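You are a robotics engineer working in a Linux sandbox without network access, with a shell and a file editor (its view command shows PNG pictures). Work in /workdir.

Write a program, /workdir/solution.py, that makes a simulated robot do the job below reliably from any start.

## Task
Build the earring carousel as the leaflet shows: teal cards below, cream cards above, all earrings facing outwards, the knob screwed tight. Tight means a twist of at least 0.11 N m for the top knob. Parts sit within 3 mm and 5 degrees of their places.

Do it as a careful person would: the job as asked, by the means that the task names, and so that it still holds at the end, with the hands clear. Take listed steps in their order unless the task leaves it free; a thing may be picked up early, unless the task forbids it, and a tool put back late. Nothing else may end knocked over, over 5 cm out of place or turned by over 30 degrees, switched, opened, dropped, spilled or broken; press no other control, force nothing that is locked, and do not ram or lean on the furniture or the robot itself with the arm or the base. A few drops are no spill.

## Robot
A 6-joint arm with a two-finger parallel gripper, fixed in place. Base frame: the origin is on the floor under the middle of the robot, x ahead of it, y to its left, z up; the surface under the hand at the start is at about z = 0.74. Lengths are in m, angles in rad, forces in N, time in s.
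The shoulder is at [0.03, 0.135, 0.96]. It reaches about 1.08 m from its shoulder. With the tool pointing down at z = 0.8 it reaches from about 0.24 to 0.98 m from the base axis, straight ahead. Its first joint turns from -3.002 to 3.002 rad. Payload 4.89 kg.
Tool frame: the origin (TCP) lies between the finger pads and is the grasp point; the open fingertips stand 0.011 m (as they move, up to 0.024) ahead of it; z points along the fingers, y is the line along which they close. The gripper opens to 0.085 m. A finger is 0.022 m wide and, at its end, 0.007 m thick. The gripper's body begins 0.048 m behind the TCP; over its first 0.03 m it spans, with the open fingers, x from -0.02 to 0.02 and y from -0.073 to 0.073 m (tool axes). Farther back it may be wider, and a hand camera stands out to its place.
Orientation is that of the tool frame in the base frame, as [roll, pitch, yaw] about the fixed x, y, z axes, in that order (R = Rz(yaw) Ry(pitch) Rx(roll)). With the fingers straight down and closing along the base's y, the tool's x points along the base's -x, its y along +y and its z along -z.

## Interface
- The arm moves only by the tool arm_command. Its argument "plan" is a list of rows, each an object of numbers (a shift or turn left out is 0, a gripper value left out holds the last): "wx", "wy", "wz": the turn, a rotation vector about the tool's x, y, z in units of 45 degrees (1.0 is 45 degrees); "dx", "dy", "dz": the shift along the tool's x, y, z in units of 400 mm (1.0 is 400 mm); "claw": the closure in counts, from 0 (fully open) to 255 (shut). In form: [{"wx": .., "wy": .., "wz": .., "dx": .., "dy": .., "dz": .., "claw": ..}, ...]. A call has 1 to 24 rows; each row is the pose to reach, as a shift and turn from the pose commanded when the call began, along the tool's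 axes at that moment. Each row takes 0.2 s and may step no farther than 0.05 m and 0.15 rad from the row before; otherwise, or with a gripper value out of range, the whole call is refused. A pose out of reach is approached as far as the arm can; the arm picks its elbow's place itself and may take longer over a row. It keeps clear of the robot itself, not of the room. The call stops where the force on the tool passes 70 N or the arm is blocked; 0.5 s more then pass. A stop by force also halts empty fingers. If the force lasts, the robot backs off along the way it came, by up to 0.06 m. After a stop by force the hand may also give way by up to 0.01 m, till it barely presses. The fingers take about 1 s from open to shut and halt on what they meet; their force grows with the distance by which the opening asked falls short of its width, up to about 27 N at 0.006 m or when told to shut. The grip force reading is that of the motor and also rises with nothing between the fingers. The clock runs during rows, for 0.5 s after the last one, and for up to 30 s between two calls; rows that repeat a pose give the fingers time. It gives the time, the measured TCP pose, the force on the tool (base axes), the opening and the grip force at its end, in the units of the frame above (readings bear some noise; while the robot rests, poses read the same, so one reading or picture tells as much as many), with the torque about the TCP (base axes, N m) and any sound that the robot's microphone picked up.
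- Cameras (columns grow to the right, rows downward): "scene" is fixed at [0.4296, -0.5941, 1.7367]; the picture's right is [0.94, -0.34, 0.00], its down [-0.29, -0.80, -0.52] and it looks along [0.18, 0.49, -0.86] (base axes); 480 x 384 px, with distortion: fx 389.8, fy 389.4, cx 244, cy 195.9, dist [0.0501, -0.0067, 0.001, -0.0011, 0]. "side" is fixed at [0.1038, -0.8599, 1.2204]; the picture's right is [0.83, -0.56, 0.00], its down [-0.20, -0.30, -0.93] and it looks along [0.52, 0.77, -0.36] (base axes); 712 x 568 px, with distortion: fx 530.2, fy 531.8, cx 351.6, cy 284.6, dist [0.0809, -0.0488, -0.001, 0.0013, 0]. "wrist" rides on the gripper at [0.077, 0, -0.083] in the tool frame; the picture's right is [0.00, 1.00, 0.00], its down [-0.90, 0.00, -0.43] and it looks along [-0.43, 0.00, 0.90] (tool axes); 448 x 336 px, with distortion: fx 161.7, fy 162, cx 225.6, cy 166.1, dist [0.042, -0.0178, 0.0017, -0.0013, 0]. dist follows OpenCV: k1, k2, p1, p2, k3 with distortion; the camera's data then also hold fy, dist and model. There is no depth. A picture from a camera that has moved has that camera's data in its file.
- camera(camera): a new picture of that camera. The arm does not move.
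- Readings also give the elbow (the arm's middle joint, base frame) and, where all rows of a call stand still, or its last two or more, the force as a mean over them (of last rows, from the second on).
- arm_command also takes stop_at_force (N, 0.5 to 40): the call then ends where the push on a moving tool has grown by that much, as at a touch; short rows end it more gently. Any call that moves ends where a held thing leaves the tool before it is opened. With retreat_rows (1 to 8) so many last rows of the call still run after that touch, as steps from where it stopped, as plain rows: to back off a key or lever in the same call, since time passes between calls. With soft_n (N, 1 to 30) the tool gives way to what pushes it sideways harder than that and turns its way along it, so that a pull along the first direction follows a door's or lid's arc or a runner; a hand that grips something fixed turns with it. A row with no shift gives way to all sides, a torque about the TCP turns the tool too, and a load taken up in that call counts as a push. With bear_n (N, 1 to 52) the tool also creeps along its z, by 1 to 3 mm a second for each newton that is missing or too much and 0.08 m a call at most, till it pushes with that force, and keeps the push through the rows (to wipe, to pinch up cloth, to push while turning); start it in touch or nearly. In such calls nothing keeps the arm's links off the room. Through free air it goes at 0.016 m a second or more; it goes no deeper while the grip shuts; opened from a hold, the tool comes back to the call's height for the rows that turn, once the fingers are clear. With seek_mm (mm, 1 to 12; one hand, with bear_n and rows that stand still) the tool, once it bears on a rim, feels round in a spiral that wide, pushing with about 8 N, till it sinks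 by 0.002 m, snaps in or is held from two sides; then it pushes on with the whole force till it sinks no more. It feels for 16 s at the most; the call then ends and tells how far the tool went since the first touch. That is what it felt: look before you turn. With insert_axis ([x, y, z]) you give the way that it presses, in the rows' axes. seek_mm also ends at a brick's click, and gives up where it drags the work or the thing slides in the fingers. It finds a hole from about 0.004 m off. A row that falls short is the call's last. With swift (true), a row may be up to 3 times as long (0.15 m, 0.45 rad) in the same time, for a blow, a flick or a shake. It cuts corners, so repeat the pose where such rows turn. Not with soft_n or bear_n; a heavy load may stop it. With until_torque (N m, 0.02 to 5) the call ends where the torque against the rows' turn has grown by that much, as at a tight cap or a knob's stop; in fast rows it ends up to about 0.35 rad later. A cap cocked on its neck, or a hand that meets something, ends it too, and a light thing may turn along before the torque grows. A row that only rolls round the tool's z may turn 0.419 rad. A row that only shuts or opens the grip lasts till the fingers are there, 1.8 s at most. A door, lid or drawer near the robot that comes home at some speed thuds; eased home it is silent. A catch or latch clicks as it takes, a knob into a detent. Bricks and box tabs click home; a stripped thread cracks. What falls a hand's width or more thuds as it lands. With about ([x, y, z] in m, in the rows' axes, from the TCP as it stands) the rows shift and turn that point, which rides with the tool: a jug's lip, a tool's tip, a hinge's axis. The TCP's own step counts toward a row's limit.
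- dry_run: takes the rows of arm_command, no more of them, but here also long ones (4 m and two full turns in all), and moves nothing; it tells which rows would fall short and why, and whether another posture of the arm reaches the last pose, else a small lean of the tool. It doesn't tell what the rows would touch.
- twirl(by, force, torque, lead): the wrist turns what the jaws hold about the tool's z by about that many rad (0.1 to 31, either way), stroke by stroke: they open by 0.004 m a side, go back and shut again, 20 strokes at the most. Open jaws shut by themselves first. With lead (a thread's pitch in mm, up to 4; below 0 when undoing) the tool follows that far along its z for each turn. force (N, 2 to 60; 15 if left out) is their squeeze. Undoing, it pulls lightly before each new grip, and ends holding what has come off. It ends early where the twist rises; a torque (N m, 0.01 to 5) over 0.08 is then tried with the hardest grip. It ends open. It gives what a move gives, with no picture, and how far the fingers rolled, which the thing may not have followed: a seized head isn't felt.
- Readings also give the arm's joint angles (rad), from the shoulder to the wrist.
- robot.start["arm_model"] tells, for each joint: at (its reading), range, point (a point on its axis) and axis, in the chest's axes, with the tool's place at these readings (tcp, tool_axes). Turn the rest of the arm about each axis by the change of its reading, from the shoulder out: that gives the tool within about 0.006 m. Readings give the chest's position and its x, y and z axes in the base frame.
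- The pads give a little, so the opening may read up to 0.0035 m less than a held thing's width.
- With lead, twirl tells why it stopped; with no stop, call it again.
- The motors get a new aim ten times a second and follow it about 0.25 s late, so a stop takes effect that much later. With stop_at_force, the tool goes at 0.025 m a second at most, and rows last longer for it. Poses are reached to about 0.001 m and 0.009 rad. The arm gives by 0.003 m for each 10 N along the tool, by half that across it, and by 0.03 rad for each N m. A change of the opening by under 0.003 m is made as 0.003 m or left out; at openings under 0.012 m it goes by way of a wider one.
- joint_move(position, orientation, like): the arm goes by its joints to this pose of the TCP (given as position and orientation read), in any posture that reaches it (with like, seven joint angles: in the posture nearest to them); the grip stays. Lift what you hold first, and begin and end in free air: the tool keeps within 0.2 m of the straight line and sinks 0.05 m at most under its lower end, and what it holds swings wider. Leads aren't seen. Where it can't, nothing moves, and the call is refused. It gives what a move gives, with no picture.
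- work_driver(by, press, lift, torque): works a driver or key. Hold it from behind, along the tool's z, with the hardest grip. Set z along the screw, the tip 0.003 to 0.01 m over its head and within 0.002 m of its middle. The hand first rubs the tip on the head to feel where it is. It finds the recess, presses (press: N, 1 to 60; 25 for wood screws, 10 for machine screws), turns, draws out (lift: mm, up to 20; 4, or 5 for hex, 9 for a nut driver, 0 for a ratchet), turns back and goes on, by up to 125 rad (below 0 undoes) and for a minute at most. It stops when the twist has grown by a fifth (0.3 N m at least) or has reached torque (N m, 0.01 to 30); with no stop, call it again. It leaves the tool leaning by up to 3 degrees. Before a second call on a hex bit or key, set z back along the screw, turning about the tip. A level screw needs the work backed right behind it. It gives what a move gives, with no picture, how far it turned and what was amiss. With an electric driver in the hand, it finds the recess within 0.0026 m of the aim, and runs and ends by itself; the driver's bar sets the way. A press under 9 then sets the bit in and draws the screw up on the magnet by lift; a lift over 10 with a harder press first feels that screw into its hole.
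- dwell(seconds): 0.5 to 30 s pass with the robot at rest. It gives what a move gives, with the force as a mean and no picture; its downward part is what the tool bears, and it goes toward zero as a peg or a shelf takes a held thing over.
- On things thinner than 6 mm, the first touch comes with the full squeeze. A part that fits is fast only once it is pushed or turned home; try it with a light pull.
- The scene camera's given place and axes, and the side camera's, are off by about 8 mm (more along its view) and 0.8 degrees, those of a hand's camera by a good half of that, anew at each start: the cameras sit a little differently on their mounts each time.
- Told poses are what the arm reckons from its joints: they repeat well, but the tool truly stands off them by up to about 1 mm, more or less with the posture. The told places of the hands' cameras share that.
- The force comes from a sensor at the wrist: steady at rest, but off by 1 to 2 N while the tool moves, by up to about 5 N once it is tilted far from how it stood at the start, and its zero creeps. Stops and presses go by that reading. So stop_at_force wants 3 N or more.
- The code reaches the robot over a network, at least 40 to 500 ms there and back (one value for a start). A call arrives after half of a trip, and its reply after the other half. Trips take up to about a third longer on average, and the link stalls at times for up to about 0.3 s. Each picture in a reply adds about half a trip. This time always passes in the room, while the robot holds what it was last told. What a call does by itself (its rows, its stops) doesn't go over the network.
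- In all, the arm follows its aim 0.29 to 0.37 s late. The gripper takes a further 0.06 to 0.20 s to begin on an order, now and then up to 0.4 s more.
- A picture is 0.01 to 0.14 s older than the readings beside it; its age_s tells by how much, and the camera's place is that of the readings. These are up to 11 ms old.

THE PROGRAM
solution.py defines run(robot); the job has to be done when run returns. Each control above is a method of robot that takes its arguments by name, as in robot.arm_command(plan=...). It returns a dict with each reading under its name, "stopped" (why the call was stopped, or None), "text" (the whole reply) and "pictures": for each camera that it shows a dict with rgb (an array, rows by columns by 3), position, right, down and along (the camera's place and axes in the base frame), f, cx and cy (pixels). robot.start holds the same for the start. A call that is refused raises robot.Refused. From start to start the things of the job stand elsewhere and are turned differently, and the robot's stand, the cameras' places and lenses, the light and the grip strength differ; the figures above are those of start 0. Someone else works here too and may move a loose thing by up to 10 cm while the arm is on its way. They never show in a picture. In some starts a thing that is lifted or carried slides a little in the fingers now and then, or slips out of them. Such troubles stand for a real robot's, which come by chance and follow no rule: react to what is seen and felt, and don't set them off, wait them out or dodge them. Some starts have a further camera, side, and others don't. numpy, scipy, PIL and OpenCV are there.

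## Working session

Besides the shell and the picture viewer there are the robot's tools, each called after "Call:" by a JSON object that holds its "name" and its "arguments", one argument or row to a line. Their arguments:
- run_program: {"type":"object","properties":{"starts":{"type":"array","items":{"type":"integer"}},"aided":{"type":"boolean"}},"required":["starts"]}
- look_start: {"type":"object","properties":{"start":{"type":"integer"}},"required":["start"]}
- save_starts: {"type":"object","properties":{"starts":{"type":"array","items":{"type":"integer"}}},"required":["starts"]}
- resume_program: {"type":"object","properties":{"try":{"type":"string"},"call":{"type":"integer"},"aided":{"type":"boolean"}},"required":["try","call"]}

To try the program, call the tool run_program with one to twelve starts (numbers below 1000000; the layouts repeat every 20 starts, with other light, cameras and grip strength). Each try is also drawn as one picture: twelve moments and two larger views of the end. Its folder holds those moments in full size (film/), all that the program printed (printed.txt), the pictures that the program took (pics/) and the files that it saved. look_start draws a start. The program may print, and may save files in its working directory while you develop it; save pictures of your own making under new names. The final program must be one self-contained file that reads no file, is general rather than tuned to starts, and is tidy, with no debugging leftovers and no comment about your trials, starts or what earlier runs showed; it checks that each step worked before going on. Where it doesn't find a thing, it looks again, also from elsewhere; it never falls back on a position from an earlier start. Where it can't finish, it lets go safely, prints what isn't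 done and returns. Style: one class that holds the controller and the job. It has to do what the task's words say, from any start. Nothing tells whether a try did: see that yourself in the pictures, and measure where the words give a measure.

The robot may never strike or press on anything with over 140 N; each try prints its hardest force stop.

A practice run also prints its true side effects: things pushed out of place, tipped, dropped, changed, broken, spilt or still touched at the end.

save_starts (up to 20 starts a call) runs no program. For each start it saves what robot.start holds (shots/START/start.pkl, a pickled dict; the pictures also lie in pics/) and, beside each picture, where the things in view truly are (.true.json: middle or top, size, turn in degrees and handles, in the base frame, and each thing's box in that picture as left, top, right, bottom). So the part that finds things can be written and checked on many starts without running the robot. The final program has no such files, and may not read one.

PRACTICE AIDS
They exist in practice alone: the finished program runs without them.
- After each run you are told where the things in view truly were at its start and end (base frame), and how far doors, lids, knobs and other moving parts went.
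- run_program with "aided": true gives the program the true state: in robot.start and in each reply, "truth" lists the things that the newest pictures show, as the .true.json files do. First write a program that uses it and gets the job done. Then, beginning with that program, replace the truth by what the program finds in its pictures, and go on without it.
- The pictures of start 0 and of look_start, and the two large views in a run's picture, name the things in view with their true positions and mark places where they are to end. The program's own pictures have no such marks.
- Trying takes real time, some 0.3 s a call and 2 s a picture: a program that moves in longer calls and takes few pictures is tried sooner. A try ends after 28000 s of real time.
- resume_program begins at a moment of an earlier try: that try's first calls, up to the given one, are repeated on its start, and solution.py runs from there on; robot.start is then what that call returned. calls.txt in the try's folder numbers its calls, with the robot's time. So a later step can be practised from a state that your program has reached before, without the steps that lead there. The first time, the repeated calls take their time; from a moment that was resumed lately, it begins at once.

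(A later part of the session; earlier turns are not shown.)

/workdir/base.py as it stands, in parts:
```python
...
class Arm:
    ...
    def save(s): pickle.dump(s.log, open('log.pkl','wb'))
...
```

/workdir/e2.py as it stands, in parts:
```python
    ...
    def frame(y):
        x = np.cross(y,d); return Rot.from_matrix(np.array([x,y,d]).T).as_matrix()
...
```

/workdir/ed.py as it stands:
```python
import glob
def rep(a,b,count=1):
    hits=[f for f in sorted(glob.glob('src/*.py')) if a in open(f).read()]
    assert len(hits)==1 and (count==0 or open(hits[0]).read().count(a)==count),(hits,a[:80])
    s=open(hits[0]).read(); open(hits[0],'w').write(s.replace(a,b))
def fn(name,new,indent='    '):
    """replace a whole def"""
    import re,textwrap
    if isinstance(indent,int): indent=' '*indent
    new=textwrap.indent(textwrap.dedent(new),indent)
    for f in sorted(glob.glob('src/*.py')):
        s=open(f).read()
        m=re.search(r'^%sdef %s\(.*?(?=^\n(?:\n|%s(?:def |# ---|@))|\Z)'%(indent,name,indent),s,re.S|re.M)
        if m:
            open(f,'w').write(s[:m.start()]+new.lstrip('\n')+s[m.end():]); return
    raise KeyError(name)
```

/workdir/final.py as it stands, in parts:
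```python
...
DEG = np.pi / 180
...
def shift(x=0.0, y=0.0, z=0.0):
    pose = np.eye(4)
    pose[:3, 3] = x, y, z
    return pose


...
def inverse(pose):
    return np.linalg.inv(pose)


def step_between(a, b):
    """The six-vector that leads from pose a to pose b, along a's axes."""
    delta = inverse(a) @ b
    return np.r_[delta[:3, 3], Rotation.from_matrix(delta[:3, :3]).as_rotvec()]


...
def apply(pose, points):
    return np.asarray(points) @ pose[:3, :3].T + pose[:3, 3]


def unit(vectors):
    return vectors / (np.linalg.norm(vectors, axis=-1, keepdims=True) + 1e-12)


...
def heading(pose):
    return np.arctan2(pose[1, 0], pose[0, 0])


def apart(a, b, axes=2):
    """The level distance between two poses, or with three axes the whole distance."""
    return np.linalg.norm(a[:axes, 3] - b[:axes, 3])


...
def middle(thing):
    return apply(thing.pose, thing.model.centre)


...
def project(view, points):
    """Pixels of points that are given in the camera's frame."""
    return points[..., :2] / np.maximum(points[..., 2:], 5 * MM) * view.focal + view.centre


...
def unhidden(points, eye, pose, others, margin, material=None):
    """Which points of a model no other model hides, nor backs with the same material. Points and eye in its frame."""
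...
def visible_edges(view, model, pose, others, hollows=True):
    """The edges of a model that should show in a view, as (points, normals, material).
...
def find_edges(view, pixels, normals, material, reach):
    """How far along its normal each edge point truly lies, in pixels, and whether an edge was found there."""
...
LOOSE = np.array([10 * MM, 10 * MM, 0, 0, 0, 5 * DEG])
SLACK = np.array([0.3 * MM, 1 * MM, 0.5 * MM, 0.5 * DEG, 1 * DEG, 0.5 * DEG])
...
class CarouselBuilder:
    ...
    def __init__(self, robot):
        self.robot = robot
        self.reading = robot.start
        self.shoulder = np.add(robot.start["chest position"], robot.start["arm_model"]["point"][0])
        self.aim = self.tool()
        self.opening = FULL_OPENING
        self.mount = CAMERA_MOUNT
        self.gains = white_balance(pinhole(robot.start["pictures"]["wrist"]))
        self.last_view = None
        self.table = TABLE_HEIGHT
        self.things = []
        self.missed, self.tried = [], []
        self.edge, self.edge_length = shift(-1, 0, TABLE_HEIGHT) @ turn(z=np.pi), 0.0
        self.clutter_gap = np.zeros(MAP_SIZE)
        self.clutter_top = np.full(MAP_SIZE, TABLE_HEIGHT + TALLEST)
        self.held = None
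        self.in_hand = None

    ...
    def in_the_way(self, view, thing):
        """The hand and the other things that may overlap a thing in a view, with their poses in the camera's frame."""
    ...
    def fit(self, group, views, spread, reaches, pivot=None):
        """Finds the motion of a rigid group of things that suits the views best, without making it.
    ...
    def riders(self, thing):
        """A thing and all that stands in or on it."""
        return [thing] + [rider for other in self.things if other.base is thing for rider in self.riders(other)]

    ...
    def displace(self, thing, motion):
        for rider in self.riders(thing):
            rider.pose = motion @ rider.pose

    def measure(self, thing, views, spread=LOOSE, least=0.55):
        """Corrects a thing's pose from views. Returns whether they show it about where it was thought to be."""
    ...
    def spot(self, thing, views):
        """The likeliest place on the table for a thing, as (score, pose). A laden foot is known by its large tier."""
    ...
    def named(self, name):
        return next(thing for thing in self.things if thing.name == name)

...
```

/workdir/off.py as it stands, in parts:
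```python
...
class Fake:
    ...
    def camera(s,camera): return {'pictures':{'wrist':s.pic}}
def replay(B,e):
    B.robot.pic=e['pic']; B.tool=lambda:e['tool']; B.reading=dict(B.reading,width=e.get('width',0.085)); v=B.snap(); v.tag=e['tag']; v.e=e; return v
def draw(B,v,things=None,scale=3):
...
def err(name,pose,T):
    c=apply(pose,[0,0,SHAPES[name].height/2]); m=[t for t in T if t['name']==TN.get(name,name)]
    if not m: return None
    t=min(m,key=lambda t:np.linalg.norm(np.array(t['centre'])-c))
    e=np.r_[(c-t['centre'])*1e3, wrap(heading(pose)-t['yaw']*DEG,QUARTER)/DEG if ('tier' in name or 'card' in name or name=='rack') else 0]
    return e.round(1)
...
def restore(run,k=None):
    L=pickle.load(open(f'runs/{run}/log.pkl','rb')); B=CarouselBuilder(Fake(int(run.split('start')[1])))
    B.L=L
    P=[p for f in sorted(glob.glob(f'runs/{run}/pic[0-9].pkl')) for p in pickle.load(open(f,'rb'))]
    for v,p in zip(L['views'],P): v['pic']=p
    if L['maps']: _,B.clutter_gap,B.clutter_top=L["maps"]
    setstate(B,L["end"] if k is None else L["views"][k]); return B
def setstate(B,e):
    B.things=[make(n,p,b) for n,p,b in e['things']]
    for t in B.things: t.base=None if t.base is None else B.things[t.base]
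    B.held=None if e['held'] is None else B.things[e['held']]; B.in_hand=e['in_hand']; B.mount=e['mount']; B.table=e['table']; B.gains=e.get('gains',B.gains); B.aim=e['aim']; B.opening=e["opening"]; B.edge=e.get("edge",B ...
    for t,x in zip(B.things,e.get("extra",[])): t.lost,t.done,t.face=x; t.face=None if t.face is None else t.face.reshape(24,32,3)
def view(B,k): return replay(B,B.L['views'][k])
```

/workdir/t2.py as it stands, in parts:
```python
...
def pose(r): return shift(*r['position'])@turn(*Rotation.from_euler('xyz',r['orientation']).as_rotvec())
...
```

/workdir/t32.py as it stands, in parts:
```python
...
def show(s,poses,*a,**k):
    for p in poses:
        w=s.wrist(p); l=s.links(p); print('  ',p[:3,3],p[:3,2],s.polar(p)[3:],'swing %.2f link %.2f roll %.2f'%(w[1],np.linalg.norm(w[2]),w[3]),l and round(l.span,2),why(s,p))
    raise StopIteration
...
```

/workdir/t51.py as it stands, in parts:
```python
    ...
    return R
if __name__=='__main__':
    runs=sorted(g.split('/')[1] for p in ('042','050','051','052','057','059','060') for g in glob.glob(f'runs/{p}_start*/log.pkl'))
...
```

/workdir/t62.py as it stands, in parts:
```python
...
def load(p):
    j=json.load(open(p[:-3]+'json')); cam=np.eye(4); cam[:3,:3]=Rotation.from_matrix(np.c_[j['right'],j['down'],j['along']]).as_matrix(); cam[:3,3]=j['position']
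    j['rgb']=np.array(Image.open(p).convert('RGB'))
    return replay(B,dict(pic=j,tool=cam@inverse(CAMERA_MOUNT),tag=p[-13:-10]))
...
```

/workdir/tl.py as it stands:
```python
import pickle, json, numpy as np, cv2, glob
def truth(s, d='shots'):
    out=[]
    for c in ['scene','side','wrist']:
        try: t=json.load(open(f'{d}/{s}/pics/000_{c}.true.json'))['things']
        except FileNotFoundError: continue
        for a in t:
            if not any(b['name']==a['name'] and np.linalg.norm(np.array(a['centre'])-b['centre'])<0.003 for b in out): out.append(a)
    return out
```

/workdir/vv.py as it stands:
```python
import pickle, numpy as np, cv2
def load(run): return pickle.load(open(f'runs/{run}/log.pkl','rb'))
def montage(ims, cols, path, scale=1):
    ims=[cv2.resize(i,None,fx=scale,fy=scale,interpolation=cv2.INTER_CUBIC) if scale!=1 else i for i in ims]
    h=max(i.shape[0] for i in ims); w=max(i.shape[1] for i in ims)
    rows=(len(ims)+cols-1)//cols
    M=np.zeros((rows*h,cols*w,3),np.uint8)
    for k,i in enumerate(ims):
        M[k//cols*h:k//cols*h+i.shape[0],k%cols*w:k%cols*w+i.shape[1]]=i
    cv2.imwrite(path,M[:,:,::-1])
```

```bash
cd /workdir && sed -n 1,43p src/b_vision.py && sed -n '/^def hidden/,/^def cut_near/p;/^def unhidden/,/^def visible_edges/p' src/b_vision.py && sed -n '/^def tier_shape/,/^def make/p' src/a_geom.py && grep -n "^LOOSE\|^SLACK\|^SLIDE\|^SKID" src/*.py
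```

```text
# ------------------------------------------------------------------------------------------------ pictures

TABLE_COLOUR = np.array([128.0, 144.0, 162.0])
PRINTED, LETTERED = 0.2, 0.15
CREAM = unit(np.array([1.0, 0.94, 0.8]))
# For each material a measure of colour that rises where the material ends, and the least rise per pixel at an edge.
CONTRAST = {
    "walnut": (lambda c: c @ [-0.5, 0.0, 1.0], 8),
    "oak": (lambda c: c @ [-0.7, 0.0, 1.0], 8),
    "brass": (lambda c: c @ [-0.3, 0.0, 1.0], 6),
    "brass top": (lambda c: c @ [-1.0, 0.0, 0.5], 6),
    "black": (lambda c: c @ [0.2, 0.4, 0.4], 8),
    "hollow": (lambda c: c @ [0.8, 0.4, 0.0], 5),
    "table": (lambda c: c @ [1.0, 0.0, -1.0], 5),
    "teal": (lambda c: c @ [1.0, -0.5, -0.4], 5),
    "cream": (lambda c: np.linalg.norm(np.cross(c, CREAM), axis=-1) - 0.3 * c @ CREAM, 4),
}
# Each material's log(red / green), log(green / blue) and log brightness, and how much these vary.
TONES = {
    "black": ((0.04, 0.01, 4.15), (0.05, 0.05, 0.35)),
    "walnut": ((0.27, 0.18, 4.1), (0.07, 0.12, 0.35)),
    "oak": ((0.19, 0.27, 4.65), (0.06, 0.1, 0.3)),
    "brass": ((0.15, 0.55, 4.7), (0.14, 0.25, 0.5)),
    "teal": ((-0.42, 0.06, 4.4), (0.2, 0.1, 0.4)),
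    "cream": ((0.09, 0.1, 4.8), (0.06, 0.08, 0.4)),
}


def resemblance(colours, material):
    """How much each of these colours looks like a material, from 0 to 1."""
    red, green, blue = np.moveaxis(np.log(np.maximum(colours, 0) + 10), -1, 0)
    mean, spread = TONES[material]
    tones = np.stack([red - green, green - blue, (red + green + blue) / 3], axis=-1)
    return 1 / (1 + (np.sum(((tones - mean) / spread) ** 2, axis=-1) / 7) ** 2)


def likeness(colours, material):
    """How much a patch of colours looks like a material, from 0 to 1."""
    return resemblance(np.median(colours, axis=0), material) if len(colours) else 0.0


def hidden(part, eye, points, margin, behind=False):
    """Which lines of sight pass through a solid before their point, or with behind anywhere. All in its frame."""
    rays = points - eye
    hit = np.linalg.norm(np.cross(unit(rays), part.centre - eye), axis=1) < part.radius + margin
    if hit.any():
        slope = rays[hit] @ part.planes[:, :3].T
        slope[np.abs(slope) < 1e-9] = 1e-9
        reach = (margin - part.planes[:, :3] @ eye - part.planes[:, 3]) / slope
        enter, leave = np.where(slope < 0, reach, 0).max(axis=1), np.where(slope > 0, reach, np.inf).min(axis=1)
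        hit[hit] = (enter < leave) & (behind | (enter < 1))
    return hit


def cut_near(corners, pose):
def unhidden(points, eye, pose, others, margin, material=None):
    """Which points of a model no other model hides, nor backs with the same material. Points and eye in its frame."""
    keep = np.ones(len(points), bool)
    for other, place in others:
        into = inverse(place) @ pose
        there, seen_from = apply(into, points), apply(into, eye)
        lifted = there + 1.5 * margin * unit(seen_from - there)
        for part in other.solids:
            keep &= ~hidden(part, seen_from, lifted, margin, behind=material is not None and part.material == material)
    return keep


def visible_edges(view, model, pose, others, hollows=True):
def tier_shape(radius, orbit, height):
    quarters = [turn(z=k * QUARTER) for k in range(4)]
    pockets = [solid(apply(q, block(orbit - 6, orbit + 6, -30, 30, 6, 21)), "walnut") for q in quarters]
    holes = [apply(q, block(orbit - 2.8, orbit + 2.8, -27.1, 27.1, 21, 21)) for q in quarters]
    holes.append(cylinder(5.5, height, height))
    return shape([solid(cylinder(radius, 0, 6), "walnut"), solid(cylinder(16, 6, height), "walnut")] + pockets,
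                 [(hole, "hollow") for hole in holes], radius=radius * MM, height=height * MM, width=32.8 * MM,
                 hold=(height - 25) * MM, waist=(height - 13) * MM, sag=20 * MM,
                 seats=[q @ shift(orbit * MM, 0, 6 * MM) for q in quarters])


def rack_shape():
    places = [68 * k for k in range(-2, 3)]
    return shape([solid(block(-25, 25, -170, 170, 0, 7.5), "oak")]
                 + [solid(block(-6, 6, y - 30, y + 30, 8, 23)) for y in places],
                 radius=25 * MM, height=23 * MM, seats=[shift(0, y * MM, 8 * MM) for y in places])


def card_shape(colour):
    return shape([solid(block(-1, 1, -26, 26, 0, 68), colour)], radius=26 * MM, height=68 * MM, width=2 * MM,
                 hold=54 * MM, sag=9 * MM)


def round_shape(radius, height, material, hold, bore=None):
    """A cylinder. Its ends are bevelled, so its outline is that of a slightly shorter one."""
    rims = [(cylinder(bore, height, height), "hollow")] if bore else []
    if material == "brass":
        rims.append((cylinder(radius - 0.4, height - 0.2, height - 0.2), "brass top"))
    return shape([solid(cylinder(radius, 0.8, height - 0.8), material)], rims,
                 radius=radius * MM, height=height * MM, width=(2 * radius + 0.8) * MM, hold=hold * MM,
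                 waist=height / 2 * MM, sag=min(height - hold - 2, 20) * MM)


SHAPES = {
    "foot": shape([solid(cylinder(69.2, 0, 15.5), "black"), solid(cylinder(5, 16, 191)), solid(cylinder(3, 191, 203))],
                  radius=70 * MM, height=203 * MM),
    "ring": round_shape(16, 10, "brass", hold=2, bore=5.5),
    "large tier": tier_shape(75, 58, 40),
    "spacer": round_shape(10.8, 55, "walnut", hold=30, bore=5.5),
    "small tier": tier_shape(58, 40, 70),
    "knob": round_shape(12.4, 18, "brass", hold=4),
    "rack": rack_shape(),
    "teal card": card_shape("teal"),
    "cream card": card_shape("cream"),
    "other card": card_shape(None),
    "table edge": shape([solid(block(-60, 0, -600, 600, -0.1, 0), "table")]),
}
SEAT_HEIGHT = {"ring": 16 * MM, "large tier": 26 * MM, "spacer": 66 * MM, "small tier": 121 * MM, "knob": 192 * MM}
STUD_LENGTH = 12 * MM
SLOT_DEPTH = 15 * MM
FULL_OPENING = 85 * MM


def make(name, pose, base=None):
src/c_arm.py:37:LOOSE = np.array([10 * MM, 10 * MM, 0, 0, 0, 5 * DEG])
src/c_arm.py:38:SLACK = np.array([0.3 * MM, 1 * MM, 0.5 * MM, 0.5 * DEG, 1 * DEG, 0.5 * DEG])
src/c_arm.py:39:SLIDE = np.array([0.3 * MM, 0.3 * MM, 3 * MM, 0, 0.5 * DEG, 5 * DEG])
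src/c_arm.py:40:SKID = np.array([3 * MM, 0.3 * MM, 3 * MM, 0, 2 * DEG, 5 * DEG])
```

```bash
cd /workdir && grep -n "CAMERA_MOUNT" src/*.py | head -5 && sed -n '/^def pinhole/,/^def project/p' src/b_vision.py && cat > rp1012.py <<'E'
exec(open('off.py').read())
import json
from PIL import Image
B=restore('080_start1012',78)
def pic(k):
    d=json.load(open(f'runs/079_start1012/pics/{k:03d}_wrist.json')); d['rgb']=np.array(Image.open(f'runs/079_start1012/pics/{k:03d}_wrist.png').convert('RGB'))
    C=np.eye(4); C[:3,:3]=Rotation.from_matrix(np.transpose([d['right'],d['down'],d['along']])).as_matrix(); C[:3,3]=d['position']
    return d,C
def camof(d):
    C=np.eye(4); C[:3,:3]=Rotation.from_matrix(np.transpose([d['right'],d['down'],d['along']])).as_matrix(); C[:3,3]=d['position']; return C
e=B.L['views'][78]; NOM=inverse(e['tool'])@camof(e['pic'])
def V(k,w=0.002):
    d,C=pic(k); return replay(B,dict(pic=d,tool=C@inverse(NOM),width=w,tag=str(k)))
if __name__=='__main__':
    foot,small=B.named('foot'),B.named('small tier'); ims=[]
    for k in 402,408,421,427,433,439:
        setstate(B,e); foot,small=B.named('foot'),B.named('small tier'); v=V(k)
        group=[small]+[r for r in B.riders(small)[1:] if 'card' not in r.name]
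        m,c,x=B.fit(group,[v],LOOSE/10,(6,3,2,2)); print(k,c,x,step_between(small.pose,m@small.pose)*[1e3,1e3,1e3,57,57,57])
        B.displace(small,m); ims.append(draw(B,v,scale=4)[:800,300:1100])
    montage(ims,3,'v/a.png')
    setstate(B,e); foot=B.named('foot')
    for ks in [411],[411,414],[442],[442,446],[442,446,449,452,455,458,461,464,467,470]:
        vs=[V(k) for k in ks]; s,p=B.spot(foot,vs); print(ks,round(s,2),(p[:2,3]-foot.pose[:2,3])*1e3)
    for ks in [414,418],[475,478]:
        setstate(B,e); foot=B.named('foot'); vs=[V(k) for k in ks]
        group=[foot]+[r for r in B.riders(foot)[1:] if 'card' not in r.name]
        print(ks,B.fit(group,vs,LOOSE,(6,3,2,2))[1:])
E
python3 rp1012.py; python3 -c "
from PIL import Image
im=Image.open('v/a.png'); im.thumbnail((1800,1300)); im.save('v/a.png')"
```

```text
src/c_arm.py:12:CAMERA_MOUNT = shift(0.077, 0, -0.083) @ turn(y=-25.5 * DEG) @ turn(z=QUARTER)
src/c_arm.py:56:        self.mount = CAMERA_MOUNT
src/c_arm.py:101:        hand = apply(pose, [np.zeros(3), CAMERA_MOUNT[:3, 3]])
def pinhole(picture):
    """The picture without its lens distortion."""
    lens = np.array([[picture["f"], 0, picture["cx"]], [0, picture.get("fy", picture["f"]), picture["cy"]], [0, 0, 1]])
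    rgb = np.asarray(picture["rgb"], np.float32)
    maps = cv2.initUndistortRectifyMap(lens, np.array(picture.get("dist", np.zeros(5)), float), None, lens,
                                       rgb.shape[1::-1], cv2.CV_32FC1)
    valid = (maps[0] >= 0) & (maps[0] <= rgb.shape[1] - 1) & (maps[1] >= 0) & (maps[1] <= rgb.shape[0] - 1)
    return SimpleNamespace(rgb=cv2.remap(rgb, *maps, cv2.INTER_LANCZOS4, borderMode=cv2.BORDER_REPLICATE),
                           focal=lens.diagonal()[:2], centre=lens[:2, 2], valid=valid)


def project(view, points):
402 50 127 [0.37 2.02 0.   0.   0.   0.24]
408 50 124 [0.26 1.91 0.   0.   0.   0.15]
421 80 168 [0.9  4.42 0.   0.   0.   0.9 ]
427 57 131 [0.29 2.03 0.   0.   0.   0.31]
433 52 129 [0.39 1.6  0.   0.   0.   0.69]
439 12 41 [ 0.53  0.18  0.    0.    0.   -0.  ]
[411] 0.31 [-1.83 18.35]
[411, 414] 0.3 [2.29 5.44]
[442] 0.61 [-5.22  3.82]
[442, 446] 0.68 [0.22 0.26]
[442, 446, 449, 452, 455, 458, 461, 464, 467, 470] 0.37 [-3.4  -1.08]
[414, 418] (np.int64(254), 423)
[475, 478] (np.int64(222), 376)
```

View /workdir/v/a.png

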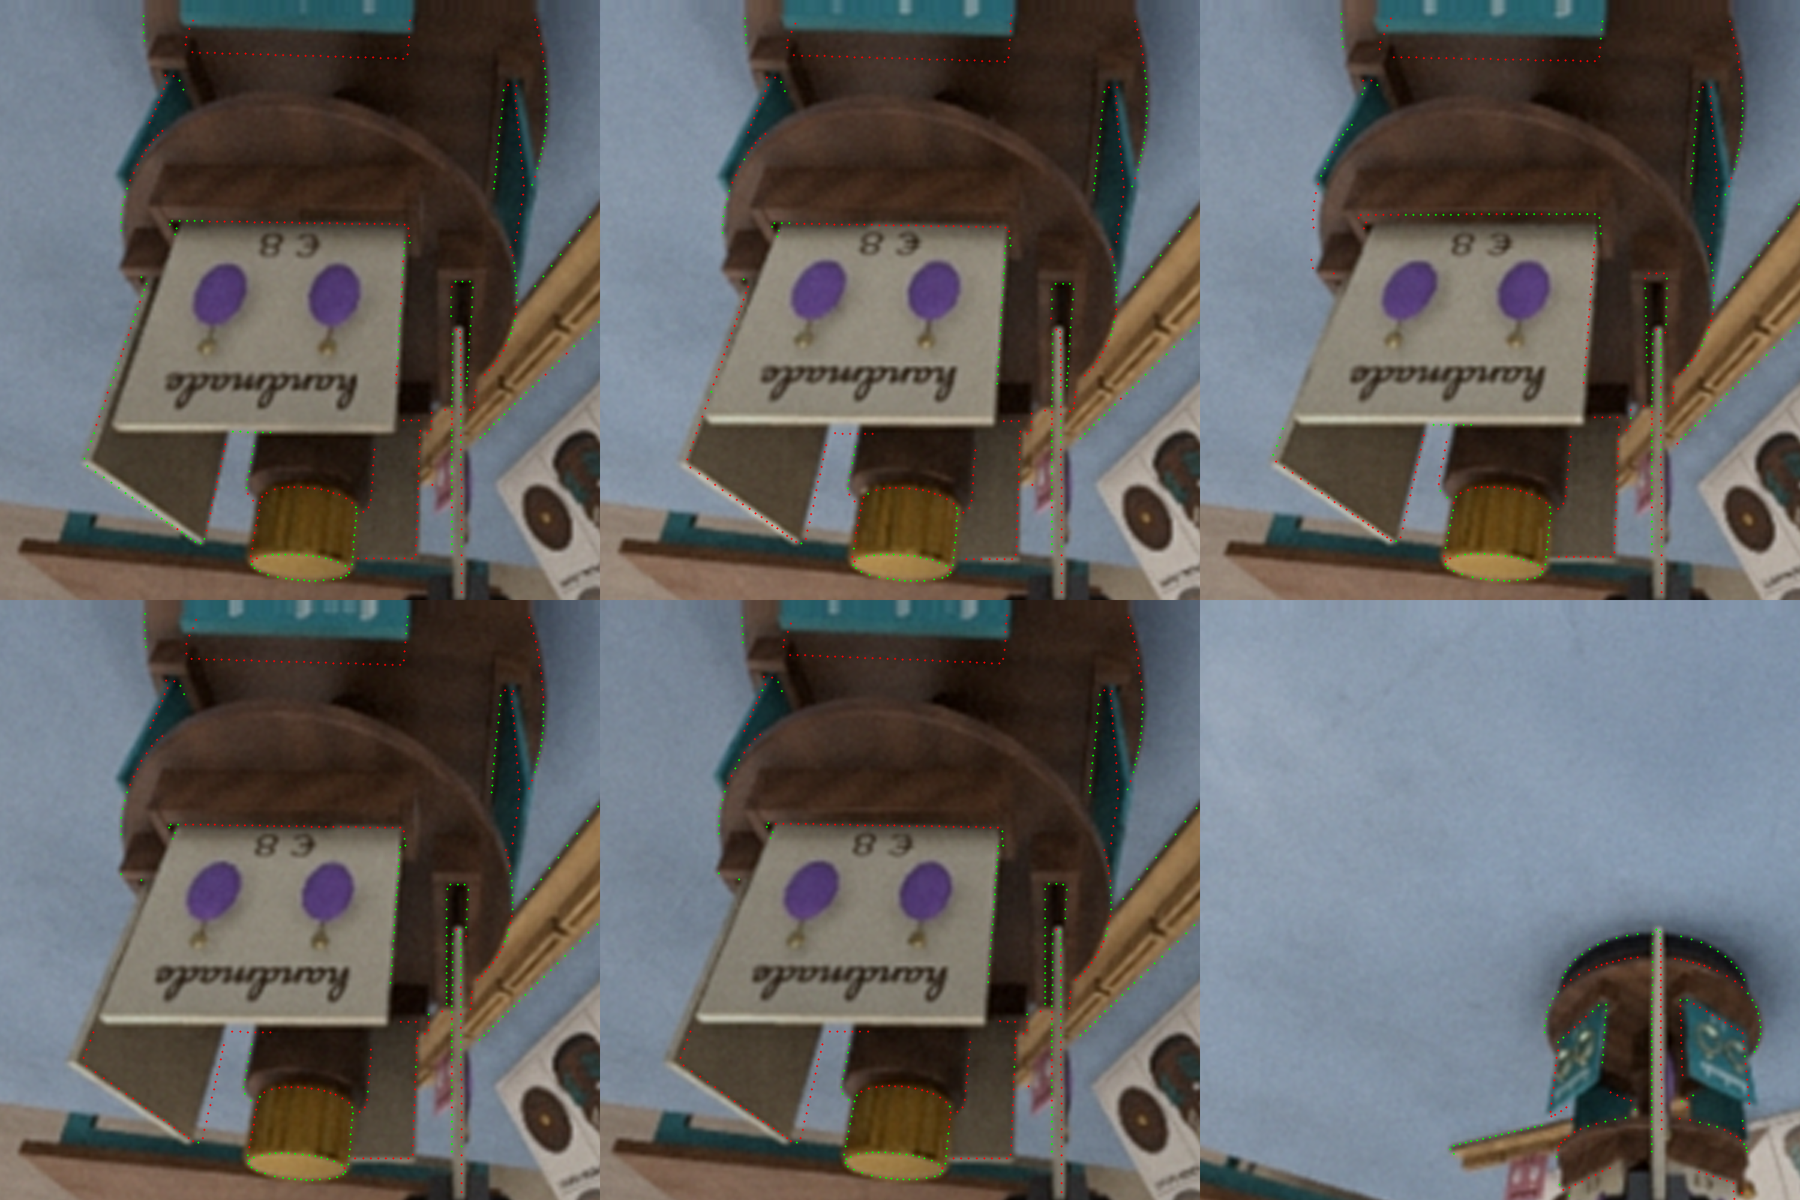

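```bash
cd /workdir && cat > stat_edges.py <<'E'
exec(open('off.py').read())
from collections import defaultdict
from multiprocessing import Pool
def backing(B,v,t,pose,pts):
    eye=inverse(pose)[:3,3]; out=np.array(['-']*len(pts),object); px=project(v,apply(pose,pts))
    return out
def one(run):
    B=restore(run); T=defaultdict(lambda:[0,0,0])
    for k,e in enumerate(B.L['views']):
        if e['tag'] not in('look_at','hover_over') or e['step']<4: continue
        setstate(B,e); foot=B.named('foot')
        if apart(e['tool'],foot.pose)>0.25: continue
        v=view(B,k); top=max([r for r in B.riders(foot) if 'tier' in r.name],key=lambda r:r.pose[2,3],default=None)
        if top is None: continue
        base=foot if e['tag']=='look_at' else top
        group=[base]+[r for r in B.riders(base)[1:] if 'card' not in r.name]
        m,c,x=B.fit(group,[v],LOOSE if base is foot else LOOSE/10,(6,3,2,2))
        if x<60 or c<0.25*x: continue
        B.displace(base,m)
        for t in group:
            pose=inverse(B.camera(v))@t.pose; others=B.in_the_way(v,t); eye=inverse(pose)[:3,3]
            for pts,n,mat in visible_edges(v,t.model,pose,others):
                px=project(v,apply(pose,pts)); miss,found=find_edges(v,px,n,mat,2); ok=found&(np.abs(miss)<.9)
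                lab=np.array(['-']*len(pts),object); margin=1.3*np.linalg.norm(pts.mean(0)-eye)/v.focal[0]
                for back in 'oak','black','brass','teal','cream','walnut':
                    if back!=mat: lab[~unhidden(pts,eye,pose,others,margin,back)]=back
                if mat=='hollow' and 'tier' in t.name:
                    c0=apply(t.pose,pts.mean(0)); lab[:]='full' if any(o.base is t and 'card' in o.name and np.linalg.norm(o.pose[:2,3]-c0[:2])<0.03 for o in B.things) and np.linalg.norm(pts.mean(0)[:2])>0.02 else 'empty'
                for l in set(lab):
                    a=T[e['tag'][:5],t.name,mat,l]; a[0]+=ok[lab==l].sum(); a[1]+=found[lab==l].sum(); a[2]+=(lab==l).sum()
    return dict(T)
R=Pool(8).map(one,[r[5:] for r in glob.glob('runs/080_*')]); T=defaultdict(lambda:np.zeros(3))
for r in R:
    for k,a in r.items(): T[k]+=a
for k in sorted(T):
    if T[k][2]>100: print(k,int(T[k][2]),'ok %.2f found %.2f'%(T[k][0]/T[k][2],T[k][1]/T[k][2]))
E
nproc; time OMP_NUM_THREADS=1 python3 stat_edges.py
```

```text
2
('hover', 'large tier', 'hollow', 'empty') 1925 ok 0.85 found 0.98
('hover', 'large tier', 'hollow', 'full') 1670 ok 0.94 found 0.96
('hover', 'large tier', 'walnut', '-') 2887 ok 0.89 found 0.99
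('hover', 'large tier', 'walnut', 'black') 1046 ok 0.09 found 0.19
('hover', 'small tier', 'hollow', 'empty') 4229 ok 0.88 found 0.96
('hover', 'small tier', 'hollow', 'full') 1473 ok 0.24 found 0.32
('hover', 'small tier', 'walnut', '-') 2302 ok 0.93 found 1.00
('hover', 'small tier', 'walnut', 'cream') 288 ok 0.49 found 0.55
('hover', 'small tier', 'walnut', 'oak') 304 ok 0.30 found 0.40
('hover', 'small tier', 'walnut', 'teal') 683 ok 0.60 found 0.96
('look_', 'foot', 'black', '-') 6084 ok 0.84 found 0.96
('look_', 'knob', 'brass', '-') 471 ok 0.70 found 0.90
('look_', 'knob', 'brass', 'cream') 393 ok 0.75 found 0.89
('look_', 'knob', 'brass', 'walnut') 1966 ok 0.29 found 0.71
('look_', 'knob', 'brass top', '-') 628 ok 0.80 found 0.97
('look_', 'knob', 'brass top', 'cream') 1004 ok 0.72 found 0.88
('look_', 'knob', 'brass top', 'walnut') 435 ok 0.71 found 0.88
('look_', 'large tier', 'hollow', 'empty') 886 ok 0.90 found 0.94
('look_', 'large tier', 'hollow', 'full') 8235 ok 0.56 found 0.76
('look_', 'large tier', 'walnut', '-') 7802 ok 0.92 found 1.00
('look_', 'large tier', 'walnut', 'black') 9743 ok 0.32 found 0.51
('look_', 'small tier', 'hollow', 'empty') 6828 ok 0.90 found 0.97
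('look_', 'small tier', 'hollow', 'full') 3434 ok 0.15 found 0.28
('look_', 'small tier', 'walnut', '-') 6317 ok 0.86 found 0.94
('look_', 'small tier', 'walnut', 'cream') 640 ok 0.49 found 0.60
('look_', 'small tier', 'walnut', 'oak') 337 ok 0.37 found 0.48
('look_', 'small tier', 'walnut', 'teal') 1587 ok 0.48 found 0.82
('look_', 'spacer', 'hollow', 'teal') 180 ok 0.42 found 0.61
('look_', 'spacer', 'walnut', '-') 208 ok 1.00 found 1.00
('look_', 'spacer', 'walnut', 'teal') 824 ok 0.74 found 0.87
real	0m55.014s
user	1m45.766s
sys	0m0.918s
```

```bash
cd /workdir && cp -r src src_079b && python3 - <<'E'
exec(open('ed.py').read())
rep('''# Each material's log(red / green)''','''# Besides itself, the materials before which the edge of a material does not show.
BLENDS = {"walnut": ("black", "oak", "cream"), "hollow": ("cream",)}
# Each material's log(red / green)''')
rep('''    """Which points of a model no other model hides, nor backs with the same material. Points and eye in its frame."""
    keep = np.ones(len(points), bool)
''','''    """Which points of a model no other model hides, nor backs with a like material. Points and eye in its frame."""
    keep, alike = np.ones(len(points), bool), (material, *BLENDS.get(material, ())) if material else ()
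''')
rep('''behind=material is not None and part.material == material)''','''behind=part.material in alike)''')
E
cat > bench_m.py <<'E'
exec(open('off.py').read())
from multiprocessing import Pool
VAR={'old':{}, 'new':dict(BLENDS), 'teal':{"walnut": ("black", "oak", "cream"), "hollow": ("cream","teal")}}
def one(run):
    global BLENDS
    B=restore(run); out=[]; rng=np.random.default_rng(0)
    for k,e in enumerate(B.L['views']):
        if e['tag'] not in('look_at','hover_over') or e['step']<3: continue
        setstate(B,e); foot=B.named('foot')
        if apart(e['tool'],foot.pose)>0.25: continue
        tiers=[r for r in B.riders(foot) if 'tier' in r.name]
        if not tiers: continue
        v=view(B,k); a=rng.uniform(0,7); far=rng.uniform(0.015,0.06)*np.array([np.cos(a),np.sin(a)])
        for name,BLENDS in VAR.items():
            for moved in 0,1:
                setstate(B,e); foot=B.named('foot'); top=max([r for r in B.riders(foot) if 'tier' in r.name],key=lambda r:r.pose[2,3])
                hov=e['tag']=='hover_over'
                if hov and not(B.held and 'card' in B.held.name): continue
                base=top if hov else foot
                if moved: B.displace(foot,shift(*far))
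                group=[base]+[r for r in B.riders(base)[1:] if 'card' not in r.name]
                m,c,x=B.fit(group,[v],LOOSE/10 if hov else LOOSE,(6,3,2,2))
                er=err(base.name,m@base.pose,e['truth'])
                if er is None or x<30: continue
                out.append((name,moved,hov,top.name[0],c,x,np.hypot(*er[:2]),run,k))
    return out
if __name__=='__main__':
    R=sum(Pool(2).map(one,[r[5:] for r in glob.glob('runs/080_*')+glob.glob('runs/077_*')[:6]]),[]); pickle.dump(R,open('bench_m.pkl','wb'))
    for hov in 0,1:
        for tier in 'ls':
            for name in VAR:
                a=np.array([r[4:7] for r in R if r[:4]==(name,0,hov,tier)],float); q=(a[:,0]-6)/a[:,1]
                b=np.array([r[4:7] for r in R if r[:4]==(name,1,hov,tier)],float); b=b[b[:,2]>6]; p=(b[:,0]-6)/b[:,1]
                print('hover' if hov else 'look ',tier,name,len(a),'share pct1,5,25,50',np.percentile(q,[1,5,25,50]),'err 50,90,99',np.percentile(a[:,2],[50,90,99]),'| moved share 90,99,100',np.percentile(p,[90,99,100]))
E
time OMP_NUM_THREADS=1 timeout 570 python3 bench_m.py
```

```text
look  l old 246 share pct1,5,25,50 [0.26 0.35 0.44 0.59] err 50,90,99 [0.86 1.99 4.55] | moved share 90,99,100 [0.17 0.38 0.46]
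look  l new 244 share pct1,5,25,50 [0.43 0.5  0.71 0.78] err 50,90,99 [0.78 1.49 2.24] | moved share 90,99,100 [0.14 0.21 0.27]
look  l teal 243 share pct1,5,25,50 [0.59 0.7  0.81 0.88] err 50,90,99 [0.78 1.5  1.92] | moved share 90,99,100 [0.13 0.23 0.25]
look  s old 371 share pct1,5,25,50 [0.19 0.31 0.53 0.64] err 50,90,99 [0.94 2.44 5.63] | moved share 90,99,100 [0.17 0.37 0.45]
look  s new 370 share pct1,5,25,50 [0.34 0.54 0.69 0.77] err 50,90,99 [0.78 1.62 2.77] | moved share 90,99,100 [0.16 0.38 0.45]
look  s teal 367 share pct1,5,25,50 [0.25 0.56 0.73 0.81] err 50,90,99 [0.8  1.58 2.48] | moved share 90,99,100 [0.15 0.36 0.42]
hover l old 72 share pct1,5,25,50 [0.61 0.66 0.72 0.77] err 50,90,99 [0.6  1.2  1.52] | moved share 90,99,100 [0.12 0.26 0.31]
hover l new 72 share pct1,5,25,50 [0.72 0.78 0.84 0.87] err 50,90,99 [0.6  1.21 1.48] | moved share 90,99,100 [0.14 0.36 0.38]
hover l teal 66 share pct1,5,25,50 [0.67 0.75 0.81 0.86] err 50,90,99 [0.6  1.22 1.46] | moved share 90,99,100 [0.14 0.36 0.38]
hover s old 100 share pct1,5,25,50 [0.35 0.42 0.54 0.63] err 50,90,99 [0.67 2.29 3.4 ] | moved share 90,99,100 [0.16 0.35 0.38]
hover s new 100 share pct1,5,25,50 [0.6  0.63 0.74 0.81] err 50,90,99 [0.67 1.61 2.47] | moved share 90,99,100 [0.13 0.26 0.35]
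hover s teal 100 share pct1,5,25,50 [0.6  0.63 0.73 0.81] err 50,90,99 [0.7  1.6  2.52] | moved share 90,99,100 [0.13 0.25 0.37]
real	4m40.192s
user	8m59.184s
sys	0m0.931s
```

```bash
cd /workdir && python3 - <<'E'
import pickle
R=pickle.load(open('bench_m.pkl','rb'))
D={}
for r in R:
    if not r[1]: D.setdefault((r[2],r[3],r[7],r[8]),{})[r[0]]=(int(r[4]),r[5],round(float(r[6]),1))
for k,d in D.items():
    if k[0] and (len(d)<3 or d['new'][1]<60): print(k,d)
print()
for k,d in D.items():
    if not k[0] and 'new' in d and (d['new'][2]>2.6 or d['new'][0]-6<0.4*d['new'][1]): print(k,d)
E
```

```text
(True, 's', '080_start1017', 93) {'old': (65, 117, 0.5), 'new': (49, 59, 0.7), 'teal': (49, 59, 0.7)}
(True, 's', '080_start1017', 94) {'old': (66, 115, 1.6), 'new': (43, 59, 1.7), 'teal': (43, 59, 1.7)}
(True, 's', '080_start1021', 90) {'old': (61, 103, 0.8), 'new': (46, 54, 0.8), 'teal': (46, 54, 0.8)}
(True, 'l', '080_start1020', 38) {'old': (49, 51, 0.9), 'new': (49, 51, 0.9)}
(True, 'l', '080_start1020', 39) {'old': (45, 45, 0.6), 'new': (45, 45, 0.6)}
(True, 'l', '080_start1020', 40) {'old': (44, 44, 0.6), 'new': (44, 44, 0.6)}
(True, 's', '080_start1012', 78) {'old': (47, 120, 0.5), 'new': (40, 50, 0.4), 'teal': (40, 50, 0.4)}
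(True, 's', '080_start1022', 80) {'old': (59, 94, 0.4), 'new': (46, 54, 0.3), 'teal': (46, 54, 0.3)}
(True, 'l', '077_start217', 50) {'old': (44, 44, 1.2), 'new': (44, 44, 1.2)}
(True, 'l', '077_start221', 39) {'old': (42, 42, 0.9), 'new': (42, 42, 0.9)}
(True, 's', '077_start218', 111) {'old': (75, 107, 0.8), 'new': (55, 58, 0.2), 'teal': (51, 54, 0.1)}
(True, 'l', '077_start209', 37) {'old': (47, 47, 0.5), 'new': (47, 47, 0.5)}
(True, 's', '077_start209', 92) {'old': (43, 106, 1.5), 'new': (36, 50, 1.4), 'teal': (36, 50, 1.4)}
(True, 's', '077_start209', 93) {'old': (52, 104, 0.5), 'new': (39, 53, 0.6), 'teal': (39, 53, 0.6)}
(True, 's', '077_start209', 94) {'old': (55, 105, 0.5), 'new': (45, 55, 0.5), 'teal': (45, 55, 0.5)}
(True, 's', '077_start209', 95) {'old': (55, 109, 0.6), 'new': (49, 58, 0.6), 'teal': (49, 58, 0.6)}
(True, 's', '077_start209', 97) {'old': (55, 104, 0.6), 'new': (44, 53, 0.6), 'teal': (44, 53, 0.6)}
(True, 's', '077_start220', 123) {'old': (61, 88, 1.6), 'new': (42, 42, 1.2), 'teal': (42, 42, 1.2)}

(False, 's', '080_start1021', 84) {'old': (63, 180, 2.0), 'new': (27, 163, 1.8), 'teal': (11, 150, 1.9)}
(False, 's', '080_start1016', 87) {'old': (93, 228, 4.9), 'new': (79, 145, 2.7), 'teal': (95, 119, 1.5)}
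(False, 's', '080_start1016', 102) {'old': (78, 186, 3.3), 'new': (50, 121, 2.1), 'teal': (47, 91, 1.6)}
(False, 's', '080_start1020', 103) {'old': (4, 45, 1.7), 'new': (4, 45, 1.7), 'teal': (4, 45, 1.7)}
(False, 's', '080_start1020', 106) {'old': (107, 226, 2.4), 'new': (70, 169, 2.5), 'teal': (70, 151, 1.9)}
(False, 's', '080_start1020', 124) {'old': (0, 44, 1.5), 'new': (0, 44, 1.5), 'teal': (0, 44, 1.5)}
(False, 's', '077_start217', 89) {'old': (151, 221, 3.8), 'new': (117, 150, 3.4), 'teal': (100, 128, 3.2)}
(False, 's', '077_start217', 104) {'old': (58, 113, 3.7), 'new': (53, 85, 3.7), 'teal': (53, 85, 3.7)}
(False, 's', '077_start217', 107) {'old': (118, 242, 5.1), 'new': (79, 130, 3.0), 'teal': (73, 106, 2.4)}
(False, 's', '077_start217', 108) {'old': (116, 245, 5.2), 'new': (84, 132, 3.1), 'teal': (75, 107, 2.4)}
(False, 'l', '077_start221', 99) {'old': (55, 84, 1.4), 'new': (34, 73, 0.9), 'teal': (31, 43, 1.5)}
(False, 's', '077_start209', 90) {'old': (26, 77, 2.1), 'new': (26, 67, 2.1), 'teal': (16, 63, 0.9)}
```

```bash
cd /workdir && python3 rp1012.py && cat > rp2.py <<'E'
exec(open('rp1012.py').read().split("if __name__")[0])
NEW=dict(BLENDS); end=B.L['end']; ims=[]
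for name,BLENDS in ('old',{}),('new',NEW):
    setstate(B,end); foot=B.named('foot')
    for k in 772,775,779,783,786,789,793,797,801,806,809,813,816,820,824,827,834:
        v=V(k,0.085); group=[foot]+[r for r in B.riders(foot)[1:] if 'card' not in r.name]
        m,c,x=B.fit(group,[v],LOOSE,(6,3,2,2)); ok=B.measure(foot,[v])
        teal=max([t for t in B.things if 'card' in t.name and t.base and 'tier' in t.base.name],key=lambda t:-np.linalg.norm(project(v,apply(inverse(B.camera(v)),[middle(t)]))[0]-[225,138])/50+unit(B.camera(v)[:3,3]-middle(t))@t.pose[:3,0])
        m2,c2,x2=B.fit([teal],[v],SLACK,(6,3,2,2)); off=step_between(teal.pose,m2@teal.pose)
        print(name,k,f'foot {c}/{x}',ok,(foot.pose[:2,3]-[.655,-.044])*1e3,teal.name,round(heading(teal.pose)/DEG),f'{c2}/{x2}','off %.1f mm %.1f deg'%(np.linalg.norm(off[:3])*1e3,np.linalg.norm(off[3:])/DEG))
        if name=='new': im=draw(B,v,scale=2)[60:440,260:640].copy(); cv2.putText(im,str(k),(3,14),0,0.5,(255,255,0),1); ims.append(im)
montage(ims,6,'v/a.png')
E
python3 rp2.py;  python3 -c "
from PIL import Image
im=Image.open('v/a.png'); im.thumbnail((1800,1300)); im.save('v/a.png')"
```

```text
402 41 55 [0.37 1.81 0.   0.   0.   0.44]
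408 42 55 [0.28 1.79 0.   0.   0.   0.45]
421 51 63 [0.48 1.9  0.   0.   0.   0.55]
427 48 61 [0.28 1.96 0.   0.   0.   0.41]
433 47 59 [0.34 1.58 0.   0.   0.   0.83]
439 7 12 [0.62 0.28 0.   0.   0.   0.  ]
[411] 0.39 [-0.21  3.34]
[411, 414] 0.57 [-0.06  1.7 ]
[442] 0.4 [1.6  0.04]
[442, 446] 0.59 [0.35 0.65]
[442, 446, 449, 452, 455, 458, 461, 464, 467, 470] 0.56 [-0.55  1.36]
[414, 418] (np.int64(228), 295)
[475, 478] (np.int64(190), 242)
old 772 foot 114/194 True [2.32 0.94] cream card 21 32/32 off 0.5 mm 0.6 deg
old 775 foot 102/172 True [2.4 1. ] cream card 22 32/32 off 0.2 mm 0.6 deg
old 779 foot 108/199 False [2.4 1. ] cream card -68 27/28 off 1.8 mm 2.1 deg
old 783 foot 111/191 False [2.4 1. ] cream card 112 31/31 off 2.0 mm 1.4 deg
old 786 foot 106/214 False [2.4 1. ] cream card -158 28/29 off 0.8 mm 3.6 deg
old 789 foot 110/271 False [2.4 1. ] teal card -68 39/39 off 2.4 mm 1.1 deg
old 793 foot 75/227 False [2.4 1. ] teal card 22 29/30 off 0.7 mm 1.2 deg
old 797 foot 79/111 True [ 0.46 -0.72] teal card 21 21/21 off 0.3 mm 2.5 deg
old 801 foot 94/250 False [ 0.46 -0.72] teal card 21 16/26 off 0.2 mm 1.4 deg
old 806 foot 87/254 False [ 0.46 -0.72] teal card -69 41/41 off 0.6 mm 0.6 deg
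old 809 foot 84/260 False [ 0.46 -0.72] teal card 21 15/28 off 0.4 mm 1.4 deg
old 813 foot 89/301 False [ 0.46 -0.72] teal card 21 30/31 off 0.6 mm 2.7 deg
old 816 foot 94/154 True [ 0.52 -0.56] teal card 22 22/22 off 0.4 mm 2.5 deg
old 820 foot 82/240 False [ 0.52 -0.56] teal card 22 14/27 off 0.3 mm 1.2 deg
old 824 foot 134/241 False [ 0.52 -0.56] teal card 22 22/22 off 0.9 mm 2.3 deg
old 827 foot 93/144 True [ 0.14 -0.74] teal card 22 22/22 off 0.4 mm 2.7 deg
old 834 foot 92/258 False [ 0.14 -0.74] teal card -68 41/41 off 0.4 mm 0.5 deg
new 772 foot 90/128 True [1.45 0.45] cream card 21 32/32 off 0.3 mm 0.2 deg
new 775 foot 69/97 True [1.57 0.55] cream card 22 32/32 off 0.2 mm 0.2 deg
new 779 foot 80/116 True [ 0.84 -0.9 ] cream card -68 29/29 off 0.3 mm 1.5 deg
new 783 foot 83/115 True [-0.03  0.37] cream card 113 30/30 off 0.8 mm 1.1 deg
new 786 foot 68/105 True [-0.6  -1.16] cream card -158 29/29 off 0.8 mm 1.1 deg
new 789 foot 105/158 True [ 0.92 -1.39] teal card -69 41/41 off 0.1 mm 0.2 deg
new 793 foot 113/156 True [0.87 0.08] teal card 22 29/30 off 1.2 mm 2.3 deg
new 797 foot 61/80 True [ 0.36 -0.74] teal card 21 21/21 off 0.3 mm 2.6 deg
new 801 foot 86/130 True [ 1.04 -1.48] teal card 22 17/26 off 0.3 mm 1.2 deg
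new 806 foot 108/146 True [ 0.3  -1.03] teal card -68 41/41 off 0.1 mm 0.5 deg
new 809 foot 83/133 True [ 1.19 -1.12] teal card 22 15/28 off 0.5 mm 0.9 deg
new 813 foot 128/165 True [1.02 0.1 ] teal card 21 30/31 off 0.5 mm 2.2 deg
new 816 foot 61/79 True [ 0.43 -0.59] teal card 21 22/22 off 0.3 mm 2.5 deg
new 820 foot 73/119 True [ 1.22 -1.53] teal card 23 14/27 off 0.4 mm 0.8 deg
new 824 foot 127/168 True [ 0.68 -0.01] teal card 21 24/24 off 1.1 mm 2.2 deg
new 827 foot 59/79 True [ 0.06 -0.78] teal card 21 22/22 off 0.3 mm 2.8 deg
new 834 foot 117/151 True [ 0.25 -0.56] teal card -68 41/41 off 0.3 mm 0.6 deg
```

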